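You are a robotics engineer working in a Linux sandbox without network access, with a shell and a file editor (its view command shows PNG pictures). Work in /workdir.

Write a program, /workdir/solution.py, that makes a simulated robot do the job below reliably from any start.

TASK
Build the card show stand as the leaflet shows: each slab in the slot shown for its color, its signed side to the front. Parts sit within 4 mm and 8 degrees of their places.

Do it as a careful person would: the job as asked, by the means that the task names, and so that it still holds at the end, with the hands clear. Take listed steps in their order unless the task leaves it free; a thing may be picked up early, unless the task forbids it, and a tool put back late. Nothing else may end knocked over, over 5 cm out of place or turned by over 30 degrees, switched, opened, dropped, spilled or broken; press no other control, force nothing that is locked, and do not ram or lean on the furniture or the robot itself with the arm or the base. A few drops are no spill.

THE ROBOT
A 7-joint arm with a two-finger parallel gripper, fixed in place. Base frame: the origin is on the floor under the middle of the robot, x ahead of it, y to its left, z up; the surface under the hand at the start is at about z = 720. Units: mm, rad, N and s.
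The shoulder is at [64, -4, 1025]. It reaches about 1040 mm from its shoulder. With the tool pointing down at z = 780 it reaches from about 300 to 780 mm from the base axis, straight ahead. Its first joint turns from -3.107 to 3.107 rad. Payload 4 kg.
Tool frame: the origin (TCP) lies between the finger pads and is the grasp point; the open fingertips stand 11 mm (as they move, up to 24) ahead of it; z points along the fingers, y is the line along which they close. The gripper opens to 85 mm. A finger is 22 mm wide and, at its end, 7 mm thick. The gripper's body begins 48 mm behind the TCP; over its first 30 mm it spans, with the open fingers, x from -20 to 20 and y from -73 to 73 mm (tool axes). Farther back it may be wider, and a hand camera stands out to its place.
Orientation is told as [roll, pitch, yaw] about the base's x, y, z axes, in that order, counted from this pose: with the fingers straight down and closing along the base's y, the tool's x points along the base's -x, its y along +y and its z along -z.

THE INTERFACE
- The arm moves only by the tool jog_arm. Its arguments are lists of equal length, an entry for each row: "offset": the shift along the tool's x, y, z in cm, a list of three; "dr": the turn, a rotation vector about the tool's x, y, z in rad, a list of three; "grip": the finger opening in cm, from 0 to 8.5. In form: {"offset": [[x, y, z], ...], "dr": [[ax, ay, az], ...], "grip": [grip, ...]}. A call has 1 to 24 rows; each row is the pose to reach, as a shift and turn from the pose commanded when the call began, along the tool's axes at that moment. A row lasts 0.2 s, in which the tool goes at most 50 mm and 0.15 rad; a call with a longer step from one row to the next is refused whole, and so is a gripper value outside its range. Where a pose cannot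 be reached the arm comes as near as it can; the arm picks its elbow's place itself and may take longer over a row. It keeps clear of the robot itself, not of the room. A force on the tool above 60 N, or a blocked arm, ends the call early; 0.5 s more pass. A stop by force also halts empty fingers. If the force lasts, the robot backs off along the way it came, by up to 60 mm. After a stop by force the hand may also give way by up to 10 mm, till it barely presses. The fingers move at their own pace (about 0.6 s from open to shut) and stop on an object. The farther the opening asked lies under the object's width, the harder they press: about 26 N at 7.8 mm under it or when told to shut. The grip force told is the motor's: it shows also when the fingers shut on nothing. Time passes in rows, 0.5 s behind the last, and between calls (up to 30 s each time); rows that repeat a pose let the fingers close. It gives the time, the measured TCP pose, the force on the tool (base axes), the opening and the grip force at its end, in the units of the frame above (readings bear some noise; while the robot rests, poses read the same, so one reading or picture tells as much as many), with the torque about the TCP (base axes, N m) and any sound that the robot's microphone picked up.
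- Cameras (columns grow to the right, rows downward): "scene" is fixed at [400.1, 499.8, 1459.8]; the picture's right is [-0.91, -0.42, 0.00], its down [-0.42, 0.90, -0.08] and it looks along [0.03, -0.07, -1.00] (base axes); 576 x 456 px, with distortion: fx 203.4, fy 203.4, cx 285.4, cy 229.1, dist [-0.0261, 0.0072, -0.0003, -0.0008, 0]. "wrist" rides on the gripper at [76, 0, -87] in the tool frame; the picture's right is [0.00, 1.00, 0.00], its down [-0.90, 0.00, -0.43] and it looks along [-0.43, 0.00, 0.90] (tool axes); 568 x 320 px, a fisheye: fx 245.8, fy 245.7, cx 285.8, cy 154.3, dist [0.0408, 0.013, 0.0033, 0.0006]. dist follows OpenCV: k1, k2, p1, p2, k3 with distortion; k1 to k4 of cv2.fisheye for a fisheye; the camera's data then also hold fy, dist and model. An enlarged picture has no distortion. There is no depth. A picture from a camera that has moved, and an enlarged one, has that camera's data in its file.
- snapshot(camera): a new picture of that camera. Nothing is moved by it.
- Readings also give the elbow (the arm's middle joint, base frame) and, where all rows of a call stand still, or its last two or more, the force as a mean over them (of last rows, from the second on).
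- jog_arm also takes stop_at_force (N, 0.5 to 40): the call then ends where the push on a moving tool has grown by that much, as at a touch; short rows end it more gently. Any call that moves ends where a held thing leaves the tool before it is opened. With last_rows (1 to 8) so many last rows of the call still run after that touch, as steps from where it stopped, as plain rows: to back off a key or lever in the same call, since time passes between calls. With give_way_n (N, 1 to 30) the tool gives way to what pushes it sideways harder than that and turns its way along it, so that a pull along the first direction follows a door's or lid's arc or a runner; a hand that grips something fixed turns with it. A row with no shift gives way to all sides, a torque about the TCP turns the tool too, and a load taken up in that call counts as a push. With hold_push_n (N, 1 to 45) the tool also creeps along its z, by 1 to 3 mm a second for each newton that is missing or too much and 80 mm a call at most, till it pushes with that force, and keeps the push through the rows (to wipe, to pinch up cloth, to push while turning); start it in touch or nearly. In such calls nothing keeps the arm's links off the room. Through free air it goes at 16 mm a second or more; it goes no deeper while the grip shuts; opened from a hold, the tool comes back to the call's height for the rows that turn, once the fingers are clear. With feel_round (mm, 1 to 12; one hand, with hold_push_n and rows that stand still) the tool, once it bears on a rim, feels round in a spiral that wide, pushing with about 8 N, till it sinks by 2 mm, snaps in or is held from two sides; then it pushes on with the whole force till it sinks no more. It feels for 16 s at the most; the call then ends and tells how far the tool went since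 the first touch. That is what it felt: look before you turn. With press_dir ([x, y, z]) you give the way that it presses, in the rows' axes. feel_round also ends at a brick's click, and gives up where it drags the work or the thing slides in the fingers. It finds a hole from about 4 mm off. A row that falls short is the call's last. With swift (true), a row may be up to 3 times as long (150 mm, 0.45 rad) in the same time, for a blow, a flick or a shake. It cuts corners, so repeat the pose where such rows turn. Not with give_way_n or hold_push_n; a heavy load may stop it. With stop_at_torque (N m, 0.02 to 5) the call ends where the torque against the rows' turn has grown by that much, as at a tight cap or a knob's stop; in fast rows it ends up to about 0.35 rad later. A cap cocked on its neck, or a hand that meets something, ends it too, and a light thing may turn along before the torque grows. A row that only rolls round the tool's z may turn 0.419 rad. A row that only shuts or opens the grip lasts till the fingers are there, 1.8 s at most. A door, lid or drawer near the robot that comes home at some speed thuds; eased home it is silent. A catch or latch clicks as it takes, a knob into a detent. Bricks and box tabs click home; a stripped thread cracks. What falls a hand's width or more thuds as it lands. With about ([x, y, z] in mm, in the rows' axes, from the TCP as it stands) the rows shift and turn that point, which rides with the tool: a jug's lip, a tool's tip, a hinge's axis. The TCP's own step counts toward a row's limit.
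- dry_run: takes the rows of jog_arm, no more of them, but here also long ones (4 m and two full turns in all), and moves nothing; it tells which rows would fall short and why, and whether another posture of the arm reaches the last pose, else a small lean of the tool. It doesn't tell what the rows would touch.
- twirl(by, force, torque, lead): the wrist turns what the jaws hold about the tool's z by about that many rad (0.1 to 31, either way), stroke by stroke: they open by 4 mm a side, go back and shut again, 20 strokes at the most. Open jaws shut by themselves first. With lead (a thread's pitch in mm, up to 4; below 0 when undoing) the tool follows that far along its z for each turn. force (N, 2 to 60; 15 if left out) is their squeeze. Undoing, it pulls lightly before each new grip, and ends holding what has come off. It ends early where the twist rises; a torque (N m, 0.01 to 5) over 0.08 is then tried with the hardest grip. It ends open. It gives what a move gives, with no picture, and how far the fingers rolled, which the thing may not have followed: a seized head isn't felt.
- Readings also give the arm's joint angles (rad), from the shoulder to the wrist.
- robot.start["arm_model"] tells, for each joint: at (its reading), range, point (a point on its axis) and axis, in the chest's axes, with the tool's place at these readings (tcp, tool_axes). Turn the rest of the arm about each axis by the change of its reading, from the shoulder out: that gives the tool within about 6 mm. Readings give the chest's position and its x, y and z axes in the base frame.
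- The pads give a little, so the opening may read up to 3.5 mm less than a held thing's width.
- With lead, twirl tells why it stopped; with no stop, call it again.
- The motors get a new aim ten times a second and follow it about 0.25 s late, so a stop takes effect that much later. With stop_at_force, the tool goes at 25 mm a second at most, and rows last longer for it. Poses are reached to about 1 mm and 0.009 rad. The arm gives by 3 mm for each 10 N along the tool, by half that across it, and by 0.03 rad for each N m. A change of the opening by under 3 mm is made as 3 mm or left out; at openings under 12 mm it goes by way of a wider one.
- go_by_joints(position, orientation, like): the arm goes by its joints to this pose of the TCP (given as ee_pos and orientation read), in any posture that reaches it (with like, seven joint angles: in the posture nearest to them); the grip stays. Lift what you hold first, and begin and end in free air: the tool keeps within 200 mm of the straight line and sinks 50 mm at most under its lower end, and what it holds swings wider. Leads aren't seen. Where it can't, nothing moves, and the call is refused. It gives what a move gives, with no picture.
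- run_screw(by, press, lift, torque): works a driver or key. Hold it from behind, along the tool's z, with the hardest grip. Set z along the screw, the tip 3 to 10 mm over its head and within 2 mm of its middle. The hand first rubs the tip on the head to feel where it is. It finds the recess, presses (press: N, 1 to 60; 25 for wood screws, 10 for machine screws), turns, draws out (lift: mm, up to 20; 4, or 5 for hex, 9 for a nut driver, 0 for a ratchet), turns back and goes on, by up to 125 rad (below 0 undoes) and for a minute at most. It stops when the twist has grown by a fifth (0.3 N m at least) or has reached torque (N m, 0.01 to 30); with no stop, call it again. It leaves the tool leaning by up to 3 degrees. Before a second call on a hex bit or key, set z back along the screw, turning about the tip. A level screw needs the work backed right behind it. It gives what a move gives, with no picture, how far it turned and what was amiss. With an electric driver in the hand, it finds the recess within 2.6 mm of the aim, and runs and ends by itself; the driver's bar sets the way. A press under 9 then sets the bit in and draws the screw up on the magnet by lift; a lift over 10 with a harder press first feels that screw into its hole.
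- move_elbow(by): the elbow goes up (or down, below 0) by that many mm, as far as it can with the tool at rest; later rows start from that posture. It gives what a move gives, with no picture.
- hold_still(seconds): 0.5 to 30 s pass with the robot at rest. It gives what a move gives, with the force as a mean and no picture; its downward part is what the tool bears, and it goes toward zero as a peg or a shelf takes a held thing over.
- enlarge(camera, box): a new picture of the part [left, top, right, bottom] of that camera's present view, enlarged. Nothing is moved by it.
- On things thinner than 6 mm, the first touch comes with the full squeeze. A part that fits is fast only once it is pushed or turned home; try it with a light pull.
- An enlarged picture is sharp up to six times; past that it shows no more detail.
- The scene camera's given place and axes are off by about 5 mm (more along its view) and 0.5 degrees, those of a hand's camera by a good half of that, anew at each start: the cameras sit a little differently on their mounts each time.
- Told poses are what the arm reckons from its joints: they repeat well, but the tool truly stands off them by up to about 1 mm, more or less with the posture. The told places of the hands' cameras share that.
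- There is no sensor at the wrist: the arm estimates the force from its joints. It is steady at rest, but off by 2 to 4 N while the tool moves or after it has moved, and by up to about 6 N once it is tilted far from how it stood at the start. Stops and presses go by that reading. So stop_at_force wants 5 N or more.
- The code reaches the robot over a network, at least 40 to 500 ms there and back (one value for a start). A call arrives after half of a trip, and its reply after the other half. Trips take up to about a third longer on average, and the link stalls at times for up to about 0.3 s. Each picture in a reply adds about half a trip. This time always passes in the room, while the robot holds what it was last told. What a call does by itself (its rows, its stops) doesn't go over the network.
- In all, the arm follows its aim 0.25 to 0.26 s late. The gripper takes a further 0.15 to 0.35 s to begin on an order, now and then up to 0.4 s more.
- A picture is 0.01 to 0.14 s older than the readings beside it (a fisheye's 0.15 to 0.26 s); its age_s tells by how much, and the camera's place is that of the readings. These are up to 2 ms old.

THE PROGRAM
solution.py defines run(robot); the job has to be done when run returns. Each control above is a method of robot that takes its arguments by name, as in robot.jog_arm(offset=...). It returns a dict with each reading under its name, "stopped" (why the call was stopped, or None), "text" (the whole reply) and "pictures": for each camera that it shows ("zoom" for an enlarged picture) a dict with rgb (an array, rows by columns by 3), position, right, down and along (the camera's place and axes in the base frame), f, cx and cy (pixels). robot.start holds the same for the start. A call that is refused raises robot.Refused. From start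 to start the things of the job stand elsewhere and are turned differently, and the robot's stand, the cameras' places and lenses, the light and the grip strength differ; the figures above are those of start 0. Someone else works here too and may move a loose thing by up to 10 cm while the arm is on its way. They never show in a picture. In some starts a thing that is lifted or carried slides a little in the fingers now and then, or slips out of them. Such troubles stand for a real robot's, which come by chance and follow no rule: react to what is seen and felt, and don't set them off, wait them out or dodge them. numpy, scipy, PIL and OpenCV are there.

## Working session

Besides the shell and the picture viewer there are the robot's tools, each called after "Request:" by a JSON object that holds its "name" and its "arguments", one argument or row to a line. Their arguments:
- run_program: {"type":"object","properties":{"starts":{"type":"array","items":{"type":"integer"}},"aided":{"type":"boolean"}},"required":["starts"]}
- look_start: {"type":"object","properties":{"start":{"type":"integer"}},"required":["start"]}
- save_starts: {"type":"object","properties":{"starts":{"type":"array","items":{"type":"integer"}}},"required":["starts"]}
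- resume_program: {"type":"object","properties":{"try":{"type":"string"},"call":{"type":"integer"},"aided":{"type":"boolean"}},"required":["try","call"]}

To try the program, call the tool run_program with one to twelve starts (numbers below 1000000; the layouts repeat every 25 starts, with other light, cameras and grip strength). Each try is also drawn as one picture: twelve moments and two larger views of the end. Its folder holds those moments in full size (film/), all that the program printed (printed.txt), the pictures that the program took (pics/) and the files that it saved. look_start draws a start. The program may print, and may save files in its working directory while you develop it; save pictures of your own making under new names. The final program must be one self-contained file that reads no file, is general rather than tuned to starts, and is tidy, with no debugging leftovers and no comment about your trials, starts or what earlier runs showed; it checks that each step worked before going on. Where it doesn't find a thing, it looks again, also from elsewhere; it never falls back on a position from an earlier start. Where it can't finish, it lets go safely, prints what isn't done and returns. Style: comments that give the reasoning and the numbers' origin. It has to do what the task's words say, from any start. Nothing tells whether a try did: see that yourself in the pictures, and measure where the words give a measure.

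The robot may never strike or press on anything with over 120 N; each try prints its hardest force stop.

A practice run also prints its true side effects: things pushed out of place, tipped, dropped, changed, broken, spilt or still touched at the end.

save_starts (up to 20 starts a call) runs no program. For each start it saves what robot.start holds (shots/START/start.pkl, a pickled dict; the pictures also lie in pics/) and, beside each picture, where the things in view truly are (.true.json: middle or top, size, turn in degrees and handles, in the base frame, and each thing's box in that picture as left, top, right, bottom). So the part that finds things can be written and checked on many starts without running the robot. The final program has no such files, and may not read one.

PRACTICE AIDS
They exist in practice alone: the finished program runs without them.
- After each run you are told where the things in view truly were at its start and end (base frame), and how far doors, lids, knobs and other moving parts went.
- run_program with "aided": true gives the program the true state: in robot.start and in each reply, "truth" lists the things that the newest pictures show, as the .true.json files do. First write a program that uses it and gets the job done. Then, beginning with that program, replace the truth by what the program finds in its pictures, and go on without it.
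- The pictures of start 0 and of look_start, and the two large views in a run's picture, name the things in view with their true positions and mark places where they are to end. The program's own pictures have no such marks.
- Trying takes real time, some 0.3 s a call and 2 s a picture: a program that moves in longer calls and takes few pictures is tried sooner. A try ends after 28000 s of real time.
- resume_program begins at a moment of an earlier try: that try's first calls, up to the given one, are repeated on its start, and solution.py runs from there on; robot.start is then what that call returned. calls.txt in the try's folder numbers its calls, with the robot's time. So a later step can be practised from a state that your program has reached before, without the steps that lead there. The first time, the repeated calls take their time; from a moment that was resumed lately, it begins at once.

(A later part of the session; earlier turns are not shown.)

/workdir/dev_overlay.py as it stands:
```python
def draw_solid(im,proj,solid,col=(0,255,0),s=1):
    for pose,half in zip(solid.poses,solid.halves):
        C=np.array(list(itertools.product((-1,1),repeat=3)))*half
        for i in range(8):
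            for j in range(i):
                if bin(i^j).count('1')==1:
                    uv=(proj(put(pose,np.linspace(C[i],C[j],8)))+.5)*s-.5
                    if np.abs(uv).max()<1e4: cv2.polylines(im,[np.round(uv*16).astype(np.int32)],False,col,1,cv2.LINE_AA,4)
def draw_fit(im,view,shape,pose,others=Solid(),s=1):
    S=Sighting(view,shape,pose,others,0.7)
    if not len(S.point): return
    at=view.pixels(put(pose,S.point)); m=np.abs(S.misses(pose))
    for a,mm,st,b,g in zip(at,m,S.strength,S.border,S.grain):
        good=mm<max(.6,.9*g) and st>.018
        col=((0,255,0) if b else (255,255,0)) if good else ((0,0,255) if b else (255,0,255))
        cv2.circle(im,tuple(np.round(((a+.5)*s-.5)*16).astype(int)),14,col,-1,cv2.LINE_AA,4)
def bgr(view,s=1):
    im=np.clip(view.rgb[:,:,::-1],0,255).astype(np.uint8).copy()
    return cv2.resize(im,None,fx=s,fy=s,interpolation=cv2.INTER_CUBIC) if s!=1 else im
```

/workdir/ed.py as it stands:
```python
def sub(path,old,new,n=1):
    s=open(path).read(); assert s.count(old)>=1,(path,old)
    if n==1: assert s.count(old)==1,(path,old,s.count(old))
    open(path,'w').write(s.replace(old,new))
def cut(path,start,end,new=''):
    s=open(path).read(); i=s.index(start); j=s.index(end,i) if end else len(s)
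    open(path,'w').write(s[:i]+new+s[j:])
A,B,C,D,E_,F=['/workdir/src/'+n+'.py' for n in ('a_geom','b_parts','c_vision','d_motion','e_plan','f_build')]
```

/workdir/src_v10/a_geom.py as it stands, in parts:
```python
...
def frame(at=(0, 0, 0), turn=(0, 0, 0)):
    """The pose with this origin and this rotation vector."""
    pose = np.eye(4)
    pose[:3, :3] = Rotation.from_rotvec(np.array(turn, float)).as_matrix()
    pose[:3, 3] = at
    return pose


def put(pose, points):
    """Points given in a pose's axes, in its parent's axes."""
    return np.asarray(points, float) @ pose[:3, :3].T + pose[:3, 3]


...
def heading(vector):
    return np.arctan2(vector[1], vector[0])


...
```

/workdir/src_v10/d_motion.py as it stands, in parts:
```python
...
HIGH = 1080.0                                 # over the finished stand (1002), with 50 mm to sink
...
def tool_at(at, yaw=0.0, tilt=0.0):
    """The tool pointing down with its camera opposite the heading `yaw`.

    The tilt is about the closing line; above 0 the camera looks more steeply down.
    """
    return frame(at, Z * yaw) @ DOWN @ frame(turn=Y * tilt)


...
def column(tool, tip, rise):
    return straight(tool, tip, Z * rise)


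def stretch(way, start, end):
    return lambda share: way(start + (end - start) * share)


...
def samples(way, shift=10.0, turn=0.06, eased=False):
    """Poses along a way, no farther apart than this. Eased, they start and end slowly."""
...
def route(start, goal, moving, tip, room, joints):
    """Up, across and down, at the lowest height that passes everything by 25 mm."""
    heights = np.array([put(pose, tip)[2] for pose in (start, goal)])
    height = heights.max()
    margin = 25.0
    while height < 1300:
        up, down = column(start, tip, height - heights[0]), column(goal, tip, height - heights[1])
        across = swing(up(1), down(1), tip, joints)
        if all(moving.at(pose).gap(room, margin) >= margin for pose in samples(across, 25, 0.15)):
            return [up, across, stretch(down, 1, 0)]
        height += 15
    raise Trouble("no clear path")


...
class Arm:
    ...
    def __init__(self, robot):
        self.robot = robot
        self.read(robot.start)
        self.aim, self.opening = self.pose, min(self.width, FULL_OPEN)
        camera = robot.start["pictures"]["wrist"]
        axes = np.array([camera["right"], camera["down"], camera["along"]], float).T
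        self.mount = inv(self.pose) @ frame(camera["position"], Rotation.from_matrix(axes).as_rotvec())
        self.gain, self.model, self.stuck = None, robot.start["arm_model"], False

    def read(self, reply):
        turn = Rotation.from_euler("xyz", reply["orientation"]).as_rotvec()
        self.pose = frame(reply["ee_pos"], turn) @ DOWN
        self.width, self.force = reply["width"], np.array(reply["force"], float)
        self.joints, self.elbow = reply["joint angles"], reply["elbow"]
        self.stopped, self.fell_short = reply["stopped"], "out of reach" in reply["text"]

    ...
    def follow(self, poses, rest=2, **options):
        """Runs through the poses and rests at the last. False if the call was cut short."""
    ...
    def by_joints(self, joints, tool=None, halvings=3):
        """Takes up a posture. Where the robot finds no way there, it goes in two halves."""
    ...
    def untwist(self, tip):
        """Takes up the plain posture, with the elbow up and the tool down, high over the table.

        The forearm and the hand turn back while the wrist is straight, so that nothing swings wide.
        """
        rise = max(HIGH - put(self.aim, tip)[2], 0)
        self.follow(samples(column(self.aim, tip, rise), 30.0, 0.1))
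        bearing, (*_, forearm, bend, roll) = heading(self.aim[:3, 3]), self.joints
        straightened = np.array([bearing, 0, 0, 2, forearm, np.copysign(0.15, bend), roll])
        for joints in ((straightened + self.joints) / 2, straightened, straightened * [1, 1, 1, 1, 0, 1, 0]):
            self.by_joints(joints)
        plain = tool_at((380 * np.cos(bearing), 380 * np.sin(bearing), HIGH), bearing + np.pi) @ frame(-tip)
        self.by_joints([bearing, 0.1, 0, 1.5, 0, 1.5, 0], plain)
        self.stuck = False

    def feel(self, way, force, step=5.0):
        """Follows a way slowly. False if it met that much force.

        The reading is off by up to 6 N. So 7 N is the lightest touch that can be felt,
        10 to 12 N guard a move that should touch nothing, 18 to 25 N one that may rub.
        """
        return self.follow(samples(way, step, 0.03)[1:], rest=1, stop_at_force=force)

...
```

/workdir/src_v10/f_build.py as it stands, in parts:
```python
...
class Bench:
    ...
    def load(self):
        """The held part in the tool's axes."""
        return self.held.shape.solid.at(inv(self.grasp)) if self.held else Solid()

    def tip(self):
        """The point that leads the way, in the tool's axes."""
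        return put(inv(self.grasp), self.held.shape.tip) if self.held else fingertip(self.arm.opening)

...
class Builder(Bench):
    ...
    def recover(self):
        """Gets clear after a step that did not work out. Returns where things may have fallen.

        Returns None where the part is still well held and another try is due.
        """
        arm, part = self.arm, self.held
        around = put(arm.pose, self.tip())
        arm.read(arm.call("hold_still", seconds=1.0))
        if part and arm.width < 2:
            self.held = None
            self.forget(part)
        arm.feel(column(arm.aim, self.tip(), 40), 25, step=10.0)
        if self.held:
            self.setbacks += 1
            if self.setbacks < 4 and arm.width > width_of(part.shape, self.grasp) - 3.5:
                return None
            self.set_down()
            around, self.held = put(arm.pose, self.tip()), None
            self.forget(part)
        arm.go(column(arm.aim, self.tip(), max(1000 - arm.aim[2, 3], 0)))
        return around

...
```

```bash
cd /workdir && python3 - <<'E'
exec(open('ed.py').read())
sub(D,'''    height = heights.max()
    margin = 25.0
    while height < 1300:
''','''    margin = 25.0
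    for height in heights.max() + np.arange(0, 500, 15):
''')
sub(D,'''            return [up, across, stretch(down, 1, 0)]
        height += 15
''','''            return [up, across, stretch(down, 1, 0)]
''')
sub(D,'''        self.gain, self.model, self.stuck = None, robot.start["arm_model"], False
''','''        self.gain, self.model = None, robot.start["arm_model"]
        # With the shoulder turned round (joint 3), the elbow can't come up and meets the robot's body.
        self.stuck = abs(self.joints[2]) > 1.2
''')
sub(D,'''        The forearm and the hand turn back while the wrist is straight, so that nothing swings wide.
        """
        rise = max(HIGH - put(self.aim, tip)[2], 0)
        self.follow(samples(column(self.aim, tip, rise), 30.0, 0.1))
        bearing, (*_, forearm, bend, roll) = heading(self.aim[:3, 3]), self.joints
        straightened = np.array([bearing, 0, 0, 2, forearm, np.copysign(0.15, bend), roll])
        for joints in ((straightened + self.joints) / 2, straightened, straightened * [1, 1, 1, 1, 0, 1, 0]):
            self.by_joints(joints)
        plain = tool_at((380 * np.cos(bearing), 380 * np.sin(bearing), HIGH), bearing + np.pi) @ frame(-tip)
        self.by_joints([bearing, 0.1, 0, 1.5, 0, 1.5, 0], plain)
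        self.stuck = False
''','''        With the upper arm upright and the wrist straight, joints 1 and 3 share an axis, and
        so do 5 and 7. They turn back in that posture, so that nothing swings wide.
        """
        self.stuck, rise = False, max(HIGH - put(self.aim, tip)[2], 0)
        self.follow(samples(column(self.aim, tip, rise), 30.0, 0.1))
        bearing, (first, _, third, _, forearm, bend, roll) = heading(self.aim[:3, 3]), self.joints
        middle, bend = np.clip((first + third) / 2, -2.3, 2.3), np.copysign(0.15, bend)
        straightened = np.array([middle + bearing / 2, 0, middle - bearing / 2, 2, forearm, bend, roll])
        for joints in ((straightened + self.joints) / 2, straightened, [bearing, 0, 0, 2, 0, bend, 0]):
            self.by_joints(joints)
        plain = tool_at((380 * np.cos(bearing), 380 * np.sin(bearing), HIGH), bearing + np.pi) @ frame(-tip)
        self.by_joints([bearing, 0.1, 0, 1.5, 0, 1.5, 0], plain)
''')
sub(F,'''        arm.feel(column(arm.aim, self.tip(), 40), 25, step=10.0)
''','''        arm.feel(column(arm.aim, self.tip(), np.clip(HIGH - around[2], 0, 40)), 25, step=10.0)
''')
E
python3 - <<'E'
import pickle,glob,numpy as np
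np.set_printoptions(precision=2,suppress=True,linewidth=160)
for run in sorted(glob.glob('/workdir/runs/04[2]_*')+glob.glob('/workdir/runs/039_*')+glob.glob('/workdir/runs/037_*')):
    J=[];g=0
    try: f=open(run+'/calls.pkl','rb')
    except FileNotFoundError: continue
    while True:
        try: name,kw,r=pickle.load(f)
        except EOFError: break
        if 'joint angles' in r: J.append(r['joint angles'])
        g+=name=='go_by_joints'
    J=np.array(J); print(run[-12:],'start',J[0,:3],'j2 min %.2f j3 %.2f..%.2f'%(J[:,1].min(),J[:,2].min(),J[:,2].max()),'gbj',g)
E
```

```text
037_start209 start [1.07 0.31 0.52] j2 min 0.13 j3 -0.16..0.64 gbj 0
039_start225 start [-0.36  0.61 -0.96] j2 min -0.27 j3 -2.09..0.95 gbj 0
039_start227 start [-0.6   0.41 -1.27] j2 min -0.25 j3 -1.72..0.97 gbj 0
039_start229 start [ 1.46  0.31 -0.04] j2 min 0.07 j3 -1.00..1.01 gbj 0
039_start231 start [ 1.52  0.35 -0.02] j2 min -0.13 j3 -0.31..1.00 gbj 0
039_start233 start [1.32 0.3  0.01] j2 min -0.16 j3 -1.11..1.06 gbj 0
039_start235 start [ 1.36  0.26 -0.03] j2 min -0.19 j3 -0.85..1.76 gbj 0
042_start217 start [ 0.78  0.26 -0.05] j2 min 0.13 j3 -0.96..1.40 gbj 0
042_start220 start [1.39 0.32 0.05] j2 min 0.16 j3 -1.24..1.12 gbj 0
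042_start221 start [-0.6   0.48 -1.28] j2 min 0.10 j3 -1.45..0.92 gbj 0
042_start242 start [-0.36  0.65 -0.96] j2 min 0.16 j3 -1.43..1.38 gbj 0
```

Request:
{"name": "save_starts", "arguments": {
  "starts": [421,446,471,496,521,546,571,596,400,401,402,403,404,405,406,407,408,409,410,411]
}}

```text
shots/421: start.pkl, pics/000_scene.true.json, pics/000_wrist.true.json
shots/446: start.pkl, pics/000_scene.true.json, pics/000_wrist.true.json
shots/471: start.pkl, pics/000_scene.true.json, pics/000_wrist.true.json
shots/496: start.pkl, pics/000_scene.true.json, pics/000_wrist.true.json
shots/521: start.pkl, pics/000_scene.true.json, pics/000_wrist.true.json
shots/546: start.pkl, pics/000_scene.true.json, pics/000_wrist.true.json
shots/571: start.pkl, pics/000_scene.true.json, pics/000_wrist.true.json
shots/596: start.pkl, pics/000_scene.true.json, pics/000_wrist.true.json
shots/400: start.pkl, pics/000_scene.true.json, pics/000_wrist.true.json
shots/401: start.pkl, pics/000_scene.true.json, pics/000_wrist.true.json
shots/402: start.pkl, pics/000_scene.true.json, pics/000_wrist.true.json
shots/403: start.pkl, pics/000_scene.true.json, pics/000_wrist.true.json
shots/404: start.pkl, pics/000_scene.true.json, pics/000_wrist.true.json
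shots/405: start.pkl, pics/000_scene.true.json, pics/000_wrist.true.json
shots/406: start.pkl, pics/000_scene.true.json, pics/000_wrist.true.json
shots/407: start.pkl, pics/000_scene.true.json, pics/000_wrist.true.json
shots/408: start.pkl, pics/000_scene.true.json, pics/000_wrist.true.json
shots/409: start.pkl, pics/000_scene.true.json, pics/000_wrist.true.json
shots/410: start.pkl, pics/000_scene.true.json, pics/000_wrist.true.json
shots/411: start.pkl, pics/000_scene.true.json, pics/000_wrist.true.json
```

Request:
{"name": "save_starts", "arguments": {
  "starts": [412,413,414,415,416,417,418,419,420,422,423,424,425,426,428,432,437,443,444,447]
}}

```text
shots/412: start.pkl, pics/000_scene.true.json, pics/000_wrist.true.json
shots/413: start.pkl, pics/000_scene.true.json, pics/000_wrist.true.json
shots/414: start.pkl, pics/000_scene.true.json, pics/000_wrist.true.json
shots/415: start.pkl, pics/000_scene.true.json, pics/000_wrist.true.json
shots/416: start.pkl, pics/000_scene.true.json, pics/000_wrist.true.json
shots/417: start.pkl, pics/000_scene.true.json, pics/000_wrist.true.json
shots/418: start.pkl, pics/000_scene.true.json, pics/000_wrist.true.json
shots/419: start.pkl, pics/000_scene.true.json, pics/000_wrist.true.json
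shots/420: start.pkl, pics/000_scene.true.json, pics/000_wrist.true.json
shots/422: start.pkl, pics/000_scene.true.json, pics/000_wrist.true.json
shots/423: start.pkl, pics/000_scene.true.json, pics/000_wrist.true.json
shots/424: start.pkl, pics/000_scene.true.json, pics/000_wrist.true.json
shots/425: start.pkl, pics/000_scene.true.json, pics/000_wrist.true.json
shots/426: start.pkl, pics/000_scene.true.json, pics/000_wrist.true.json
shots/428: start.pkl, pics/000_scene.true.json, pics/000_wrist.true.json
shots/432: start.pkl, pics/000_scene.true.json, pics/000_wrist.true.json
shots/437: start.pkl, pics/000_scene.true.json, pics/000_wrist.true.json
shots/443: start.pkl, pics/000_scene.true.json, pics/000_wrist.true.json
shots/444: start.pkl, pics/000_scene.true.json, pics/000_wrist.true.json
shots/447: start.pkl, pics/000_scene.true.json, pics/000_wrist.true.json
```

```bash
cd /workdir && python3 - <<'E'
import pickle,glob,numpy as np
np.set_printoptions(precision=2,suppress=True,linewidth=160)
for s in sorted((int(f.split('/')[1]) for f in glob.glob('shots/*/start.pkl')),key=lambda s:(s%25,s)):
    if s<400: continue
    r=pickle.load(open(f'shots/{s}/start.pkl','rb')); print(s,s%25,np.array(r['joint angles']),np.round(r['ee_pos']),np.array(r['orientation']))
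E
```

```text
400 0 [ 1.25  0.31  0.02  1.47 -0.01  1.36  1.91] [ 202.  413. 1048.] [0. 0. 0.]
425 0 [-0.47  0.45 -0.94  1.59  0.38  1.29  2.61] [ 476.   71. 1011.] [ 0. -0.  0.]
401 1 [ 1.38  0.39 -0.11  1.57  0.05  1.19  1.64] [108. 447. 987.] [0. 0. 0.]
426 1 [ 0.69  0.3  -0.1   1.66  0.03  1.18  2.35] [360. 287. 999.] [0. 0. 0.]
402 2 [-0.55  0.44 -1.12  1.6   0.41  1.35  2.52] [ 452.   86. 1033.] [0. 0. 0.]
403 3 [ 1.19  0.35 -0.    1.53  0.    1.26  1.95] [ 224.  413. 1013.] [0. 0. 0.]
428 3 [ 1.48  0.38 -0.06  1.5   0.02  1.26  1.61] [  83.  452. 1012.] [0. 0. 0.]
404 4 [ 1.1   0.29 -0.02  1.44  0.    1.42  2.02] [ 249.  386. 1070.] [-0.  0.  0.]
405 5 [-0.59  0.48 -1.28  1.49  0.46  1.51  2.46] [ 452.   88. 1074.] [0. 0. 0.]
406 6 [ 0.11  0.54 -0.57  1.42  0.3   1.27  2.44] [499. 215. 987.] [0. 0. 0.]
407 7 [1.11 0.29 0.   1.44 0.   1.42 2.04] [ 251.  385. 1070.] [0. 0. 0.]
432 7 [ 0.87  0.29  0.01  1.6  -0.    1.25  2.28] [ 330.  320. 1019.] [0. 0. 0.]
408 8 [ 1.06  0.3  -0.01  1.53  0.    1.31  2.08] [ 267.  374. 1036.] [0. 0. 0.]
409 9 [-0.61  0.53 -1.03  1.51  0.46  1.35  2.69] [ 500.   15. 1017.] [ 0. -0.  0.]
410 10 [ 1.19  0.37 -0.    1.42  0.    1.35  1.95] [ 231.  427. 1038.] [ 0.  0. -0.]
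411 11 [ 1.07  0.26 -0.03  1.52  0.01  1.36  2.04] [ 248.  371. 1056.] [-0.  0.  0.]
412 12 [ 1.09  0.29 -0.    1.49  0.    1.36  2.05] [ 258.  381. 1053.] [0. 0. 0.]
437 12 [ 1.09  0.46  0.01  1.39 -0.    1.29  2.06] [ 288.  432. 1005.] [0. 0. 0.]
413 13 [ 1.11  0.29 -0.01  1.45  0.    1.4   2.02] [ 246.  388. 1065.] [0. 0. 0.]
414 14 [-0.52  0.64 -0.94  1.43  0.52  1.33  2.7 ] [543.   5. 985.] [0. 0. 0.]
415 15 [-0.33  0.31 -0.95  1.62  0.26  1.35  2.48] [ 412.  148. 1051.] [ 0. -0.  0.]
416 16 [ 1.01  0.28  0.    1.57 -0.    1.29  2.13] [ 284.  357. 1032.] [ 0.  0. -0.]
417 17 [-0.04  0.29 -0.6   1.55  0.17  1.35  2.57] [ 431.  159. 1052.] [0. 0. 0.]
418 18 [ 0.69  0.69  1.38  1.66 -0.69  1.38 -2.35] [496. -52. 974.] [0. 0. 0.]
443 18 [ 0.42  0.46 -0.28  1.26  0.13  1.44  2.44] [ 468.  277. 1050.] [0. 0. 0.]
419 19 [-0.78  0.77 -1.54  1.54  0.77  1.57  2.39] [ 484.    6. 1025.] [-0. -0.  0.]
444 19 [ 1.46  0.26 -0.04  1.55  0.01  1.33  1.64] [  92.  412. 1048.] [ 0.  0. -0.]
420 20 [ 0.53  0.47 -0.19  1.29  0.09  1.39  2.42] [ 455.  298. 1037.] [ 0.   -0.   -0.01]
421 21 [-0.43  0.43 -1.04  1.44  0.37  1.48  2.54] [ 465.  103. 1074.] [ 0. -0.  0.]
446 21 [ 0.03  0.34 -0.66  1.57  0.21  1.31  2.43] [ 420.  201. 1033.] [0. 0. 0.]
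471 21 [-0.46  0.65 -0.95  1.45  0.53  1.31  2.62] [542.  38. 975.] [0. 0. 0.]
496 21 [ 0.29  0.48 -0.42  1.27  0.19  1.43  2.45] [ 481.  253. 1047.] [ 0. -0.  0.]
521 21 [ 0.54  0.34 -0.22  1.74  0.08  1.08  2.36] [373. 265. 965.] [0. 0. 0.]
546 21 [ 1.32  0.27 -0.01  1.55  0.    1.32  1.81] [ 158.  405. 1041.] [-0.  0. -0.]
571 21 [-2.42 -0.71 -1.46  1.59 -0.71  1.63 -2.19] [ 450.  -61. 1044.] [0. 0. 0.]
596 21 [-0.38  0.47 -0.88  1.59  0.38  1.26  2.58] [482.  90. 999.] [ 0. -0.  0.]
422 22 [ 1.02  0.26 -0.07  1.75  0.02  1.14  2.04] [244. 344. 990.] [0. 0. 0.]
447 22 [ 1.09  0.33 -0.01  1.61  0.    1.2   2.05] [257. 381. 998.] [0. 0. 0.]
423 23 [ 1.2   0.34 -0.08  1.55  0.03  1.25  1.85] [ 191.  418. 1013.] [ 0. -0.  0.]
424 24 [-0.65  0.43 -1.11  1.58  0.39  1.38  2.64] [ 458.   45. 1042.] [0. 0. 0.]
```

```bash
cd /workdir && ls src && cat mk.sh && cat dev_short.py && cat build.py && diff -r src src_v10
```

```text
a_geom.py
b_parts.py
c_vision.py
d_motion.py
e_plan.py
f_build.py
python3 build.py dev_overlay.py dev_log.py dev_trace.py "$@"
_call0=Arm.call
def _call(self,control,**a):
    if _robot.n>NMAX or self.__dict__.get('_stop'): raise SystemExit
    try: r=_call0(self,control,**a)
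    except Trouble as e:
        print(_robot.n,control,'REFUSED',np.round(a.get('position',[])),np.round(a.get('orientation',[]),2),np.round(a.get('like',[]),2),e); raise
    if control in('jog_arm','go_by_joints','move_elbow') and _robot.n>18: print(_robot.n,control,np.round(r['ee_pos']),np.round(r['joint angles'],2),np.round(r['elbow']),r['stopped'],'SHORT' if 'out of reach' in r['text'] else '',np.round(a.get('like',[]),2))
    if control=='dry_run' and _robot.n>18: print(_robot.n,r['text'][:150])
    return r
Arm.call=_call
NMAX=42
_run1=run
def run(robot):
    try: _run1(robot)
    except SystemExit: pass
import sys,glob
parts=sorted(glob.glob('/workdir/src/*.py'))
s=''.join(open(p).read() for p in parts)
for extra in sys.argv[1:]: s+='\n\n'+open(extra).read()
open('/workdir/solution.py','w').write(s)
compile(s,'solution.py','exec'); print(len(s.splitlines()),'lines')
diff -r src/d_motion.py src_v10/d_motion.py
142a143
>     height = heights.max()
144c145
<     for height in heights.max() + np.arange(0, 500, 15):
---
>     while height < 1300:
148a150
>         height += 15
165,167c167
<         self.gain, self.model = None, robot.start["arm_model"]
<         # With the shoulder turned round (joint 3), the elbow can't come up and meets the robot's body.
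<         self.stuck = abs(self.joints[2]) > 1.2
---
>         self.gain, self.model, self.stuck = None, robot.start["arm_model"], False
271,272c271
<         With the upper arm upright and the wrist straight, joints 1 and 3 share an axis, and
<         so do 5 and 7. They turn back in that posture, so that nothing swings wide.
---
>         The forearm and the hand turn back while the wrist is straight, so that nothing swings wide.
274c273
<         self.stuck, rise = False, max(HIGH - put(self.aim, tip)[2], 0)
---
>         rise = max(HIGH - put(self.aim, tip)[2], 0)
276,279c275,277
<         bearing, (first, _, third, _, forearm, bend, roll) = heading(self.aim[:3, 3]), self.joints
<         middle, bend = np.clip((first + third) / 2, -2.3, 2.3), np.copysign(0.15, bend)
<         straightened = np.array([middle + bearing / 2, 0, middle - bearing / 2, 2, forearm, bend, roll])
<         for joints in ((straightened + self.joints) / 2, straightened, [bearing, 0, 0, 2, 0, bend, 0]):
---
>         bearing, (*_, forearm, bend, roll) = heading(self.aim[:3, 3]), self.joints
>         straightened = np.array([bearing, 0, 0, 2, forearm, np.copysign(0.15, bend), roll])
>         for joints in ((straightened + self.joints) / 2, straightened, straightened * [1, 1, 1, 1, 0, 1, 0]):
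282a281
>         self.stuck = False
diff -r src/f_build.py src_v10/f_build.py
731c731
<         arm.feel(column(arm.aim, self.tip(), np.clip(HIGH - around[2], 0, 40)), 25, step=10.0)
---
>         arm.feel(column(arm.aim, self.tip(), 40), 25, step=10.0)
```

```bash
cd /workdir && sed -n 120,330p src/d_motion.py
```

```text
    return max(norm(step[:3, 3]) / shift, norm(turn_of(step)) / turn)


def samples(way, shift=10.0, turn=0.06, eased=False):
    """Poses along a way, no farther apart than this. Eased, they start and end slowly."""
    count = max(1, int(np.ceil(stride(way(0), way(1), shift, turn))))
    while True:
        shares = np.linspace(0, 1, count + 1)
        if eased:
            speed = np.minimum(1, np.minimum(np.arange(count) + 1, count - np.arange(count)) / 2.5)
            shares = np.r_[0, np.cumsum(speed)] / speed.sum()
        poses = [way(share) for share in shares]
        worst = max(stride(p, q, shift, turn) for p, q in zip(poses, poses[1:]))
        if worst <= 1:
            return poses
        if count > 400:
            raise Trouble("no smooth path")
        count = int(count * min(worst, 2)) + 1


def route(start, goal, moving, tip, room, joints):
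    """Up, across and down, at the lowest height that passes everything by 25 mm."""
    heights = np.array([put(pose, tip)[2] for pose in (start, goal)])
    margin = 25.0
    for height in heights.max() + np.arange(0, 500, 15):
        up, down = column(start, tip, height - heights[0]), column(goal, tip, height - heights[1])
        across = swing(up(1), down(1), tip, joints)
        if all(moving.at(pose).gap(room, margin) >= margin for pose in samples(across, 25, 0.15)):
            return [up, across, stretch(down, 1, 0)]
    raise Trouble("no clear path")


# ----------------------------------------------------------------------------
# The arm
# ----------------------------------------------------------------------------
class Arm:
    """Moves the tool. Rows count from the pose last commanded, so that pose is kept here."""

    def __init__(self, robot):
        self.robot = robot
        self.read(robot.start)
        self.aim, self.opening = self.pose, min(self.width, FULL_OPEN)
        camera = robot.start["pictures"]["wrist"]
        axes = np.array([camera["right"], camera["down"], camera["along"]], float).T
        self.mount = inv(self.pose) @ frame(camera["position"], Rotation.from_matrix(axes).as_rotvec())
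        self.gain, self.model = None, robot.start["arm_model"]
        # With the shoulder turned round (joint 3), the elbow can't come up and meets the robot's body.
        self.stuck = abs(self.joints[2]) > 1.2

    def read(self, reply):
        turn = Rotation.from_euler("xyz", reply["orientation"]).as_rotvec()
        self.pose = frame(reply["ee_pos"], turn) @ DOWN
        self.width, self.force = reply["width"], np.array(reply["force"], float)
        self.joints, self.elbow = reply["joint angles"], reply["elbow"]
        self.stopped, self.fell_short = reply["stopped"], "out of reach" in reply["text"]

    def call(self, control, **arguments):
        try:
            return getattr(self.robot, control)(**arguments)
        except self.robot.Refused as refusal:
            raise Trouble(f"{control} was refused ({refusal})") from refusal

    def rows(self, poses):
        steps, turns = inv(self.aim) @ np.array(poses), [0 * Z]
        for turn in map(turn_of, steps):
            # Past half a turn, the rotation vector has to grow on rather than flip.
            turns.append(min(turn, turn - 2 * np.pi * unit(turn), key=lambda t: norm(t - turns[-1])))
        return {"offset": (steps[:, :3, 3] / 10).tolist(), "dr": np.array(turns[1:]).tolist(),
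                "grip": [self.opening / 10] * len(steps)}

    def can_go(self, *ways):
        """Asks the robot whether it can follow the ways from its present posture.

        A forearm that has turned over (joint 5) leaves the wrist little room, so that never does.
        """
        if self.stuck or abs(self.joints[4]) > 2.2:
            return False
        poses = [pose for way in ways for pose in samples(way, 60.0, 0.3)[1:]]
        try:
            reply = self.call("dry_run", **self.rows(poses[::-(1 + len(poses) // 24)][::-1]))
        except Trouble:
            return False
        return not re.search(r"row \d", str(reply.get("would fall short")))

    def follow(self, poses, rest=2, **options):
        """Runs through the poses and rests at the last. False if the call was cut short."""
        poses = list(poses) + [poses[-1]] * rest
        # At most 20 rows, so that no call turns by more than half a turn.
        for part in np.array_split(np.array(poses), 1 + (len(poses) - 1) // 20):
            rows = self.rows(part)
            self.read(self.call("jog_arm", **rows, **options))
            turning = norm(rows["dr"], axis=1).max() > 0.004
            self.aim = part[-1]
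            if self.stopped or stride(self.aim, self.pose, 6.0, 0.035) > (1 if self.fell_short else 4):
                self.aim = self.pose if turning else shifted(self.aim, (self.pose - self.aim)[:3, 3])
                if "left the tool" in (self.stopped or ""):
                    raise Trouble("the part slipped out of the fingers")
                return False
        return True

    def go(self, *ways):
        """Follows the ways through free air, at 200 mm/s at most."""
        poses = [self.aim] + [pose for way in ways if stride(way(0), way(1), 0.02, 1e-4) > 1
                              for pose in samples(way, 40.0, 0.14, eased=True)[1:]]
        if len(poses) == 1:
            return
        if self.follow(poses[1:]):
            # Poses are reached to 1 mm and 0.009 rad. If this one is not, then some stop has
            # left the robot with another commanded pose than the one kept here.
            if stride(self.aim, self.pose, 3.0, 0.012) > 1:
                self.aim = self.pose
                self.follow(samples(line(self.aim, poses[-1]))[1:])
            return
        why, self.stuck = self.stopped or "out of reach", not self.stopped
        if self.stuck:
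            # From a joint's stop, the one sure way is back.
            passed = poses[:1 + np.argmin([stride(pose, self.pose, 40.0, 0.14) for pose in poses])]
            self.follow(samples(line(self.aim, passed[-1]), 40.0, 0.14) + passed[::-1])
        raise Trouble(f"a move was cut short ({why})")

    def raise_elbow(self):
        """As the hand turns, the elbow swings out and sinks, toward the things on the table."""
        sunk = elbow_for(self.aim)[0][2] - self.elbow[2]
        if sunk > 40:
            self.read(self.call("move_elbow", by=float(min(sunk - 10, 400))))

    def tool_for(self, joints):
        """The tool's pose at these joint angles, by the arm's model."""
        model = self.model
        tool = frame(model["tcp"], Rotation.from_matrix(np.transpose(model["tool_axes"])).as_rotvec())
        for angle, at, axis, point in list(zip(joints, model["at"], model["axis"], model["point"]))[::-1]:
            tool = turned(tool, np.multiply(axis, angle - at), point)
        return shifted(tool, SHOULDER * Z)

    def by_joints(self, joints, tool=None, halvings=3):
        """Takes up a posture. Where the robot finds no way there, it goes in two halves."""
        tool = self.tool_for(joints) if tool is None else tool
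        angles = Rotation.from_matrix((tool @ inv(DOWN))[:3, :3]).as_euler("xyz")
        try:
            self.read(self.call("go_by_joints", position=tool[:3, 3].tolist(), orientation=angles.tolist(),
                                like=[float(angle) for angle in joints]))
        except Trouble:
            if not halvings:
                raise
            self.by_joints(np.add(joints, self.joints) / 2, None, halvings - 1)
            self.by_joints(joints, tool, halvings - 1)
        self.aim = self.pose

    def untwist(self, tip):
        """Takes up the plain posture, with the elbow up and the tool down, high over the table.

        With the upper arm upright and the wrist straight, joints 1 and 3 share an axis, and
        so do 5 and 7. They turn back in that posture, so that nothing swings wide.
        """
        self.stuck, rise = False, max(HIGH - put(self.aim, tip)[2], 0)
        self.follow(samples(column(self.aim, tip, rise), 30.0, 0.1))
        bearing, (first, _, third, _, forearm, bend, roll) = heading(self.aim[:3, 3]), self.joints
        middle, bend = np.clip((first + third) / 2, -2.3, 2.3), np.copysign(0.15, bend)
        straightened = np.array([middle + bearing / 2, 0, middle - bearing / 2, 2, forearm, bend, roll])
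        for joints in ((straightened + self.joints) / 2, straightened, [bearing, 0, 0, 2, 0, bend, 0]):
            self.by_joints(joints)
        plain = tool_at((380 * np.cos(bearing), 380 * np.sin(bearing), HIGH), bearing + np.pi) @ frame(-tip)
        self.by_joints([bearing, 0.1, 0, 1.5, 0, 1.5, 0], plain)

    def feel(self, way, force, step=5.0):
        """Follows a way slowly. False if it met that much force.

        The reading is off by up to 6 N. So 7 N is the lightest touch that can be felt,
        10 to 12 N guard a move that should touch nothing, 18 to 25 N one that may rub.
        """
        return self.follow(samples(way, step, 0.03)[1:], rest=1, stop_at_force=force)

    def settle(self, tip, at):
        """Brings the tip (tool axes) onto a point, by shifts alone.

        The wrist's joints stick by up to 0.005 rad, so small turns would not be followed.
        """
        for _ in range(3):
            miss = at - put(self.pose, tip)
            if norm(miss[:2]) < 0.25 and abs(miss[2]) < 0.6:
                break
            self.follow([shifted(self.aim, miss * 0.9)], rest=1)

    def grip(self, opening):
        self.opening = float(np.clip(opening, 0, FULL_OPEN))
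        self.follow([self.aim], rest=1)

    def look(self, points=None, box=None):
        """An enlarged picture from the hand camera: of a box, or of these points."""
        if box is None:
            seen = put(inv(self.pose @ self.mount), points)
            off = np.hypot(seen[:, 0], seen[:, 1])[:, None] + 1e-9
            pixels = seen[:, :2] / off * np.arctan2(off, seen[:, 2:]) * 250 + [286, 154]
            # Beyond this frame an enlargement is stretched too much to be of use.
            pixels = np.clip(pixels, [110, 8], [460, 312])
            low, high = pixels.min(0) - 8, pixels.max(0) + 8
            size = np.clip((high - low).max(), 90, 318)
            low = np.clip((low + high - size) / 2, 0, np.array([567, 319]) - size)
            box = [*low, *(low + size)]
        picture = self.call("enlarge", camera="wrist", box=[int(v) for v in box])["pictures"]["zoom"]
        return View(picture, self.mount, self.pose, self.width, self.gain)
```

```bash
cd /workdir && sed -i 's/^NMAX=42/NMAX=55/; s/_robot.n>18/_robot.n>0/g' dev_short.py && sh mk.sh dev_short.py
```

```text
2729 lines
```

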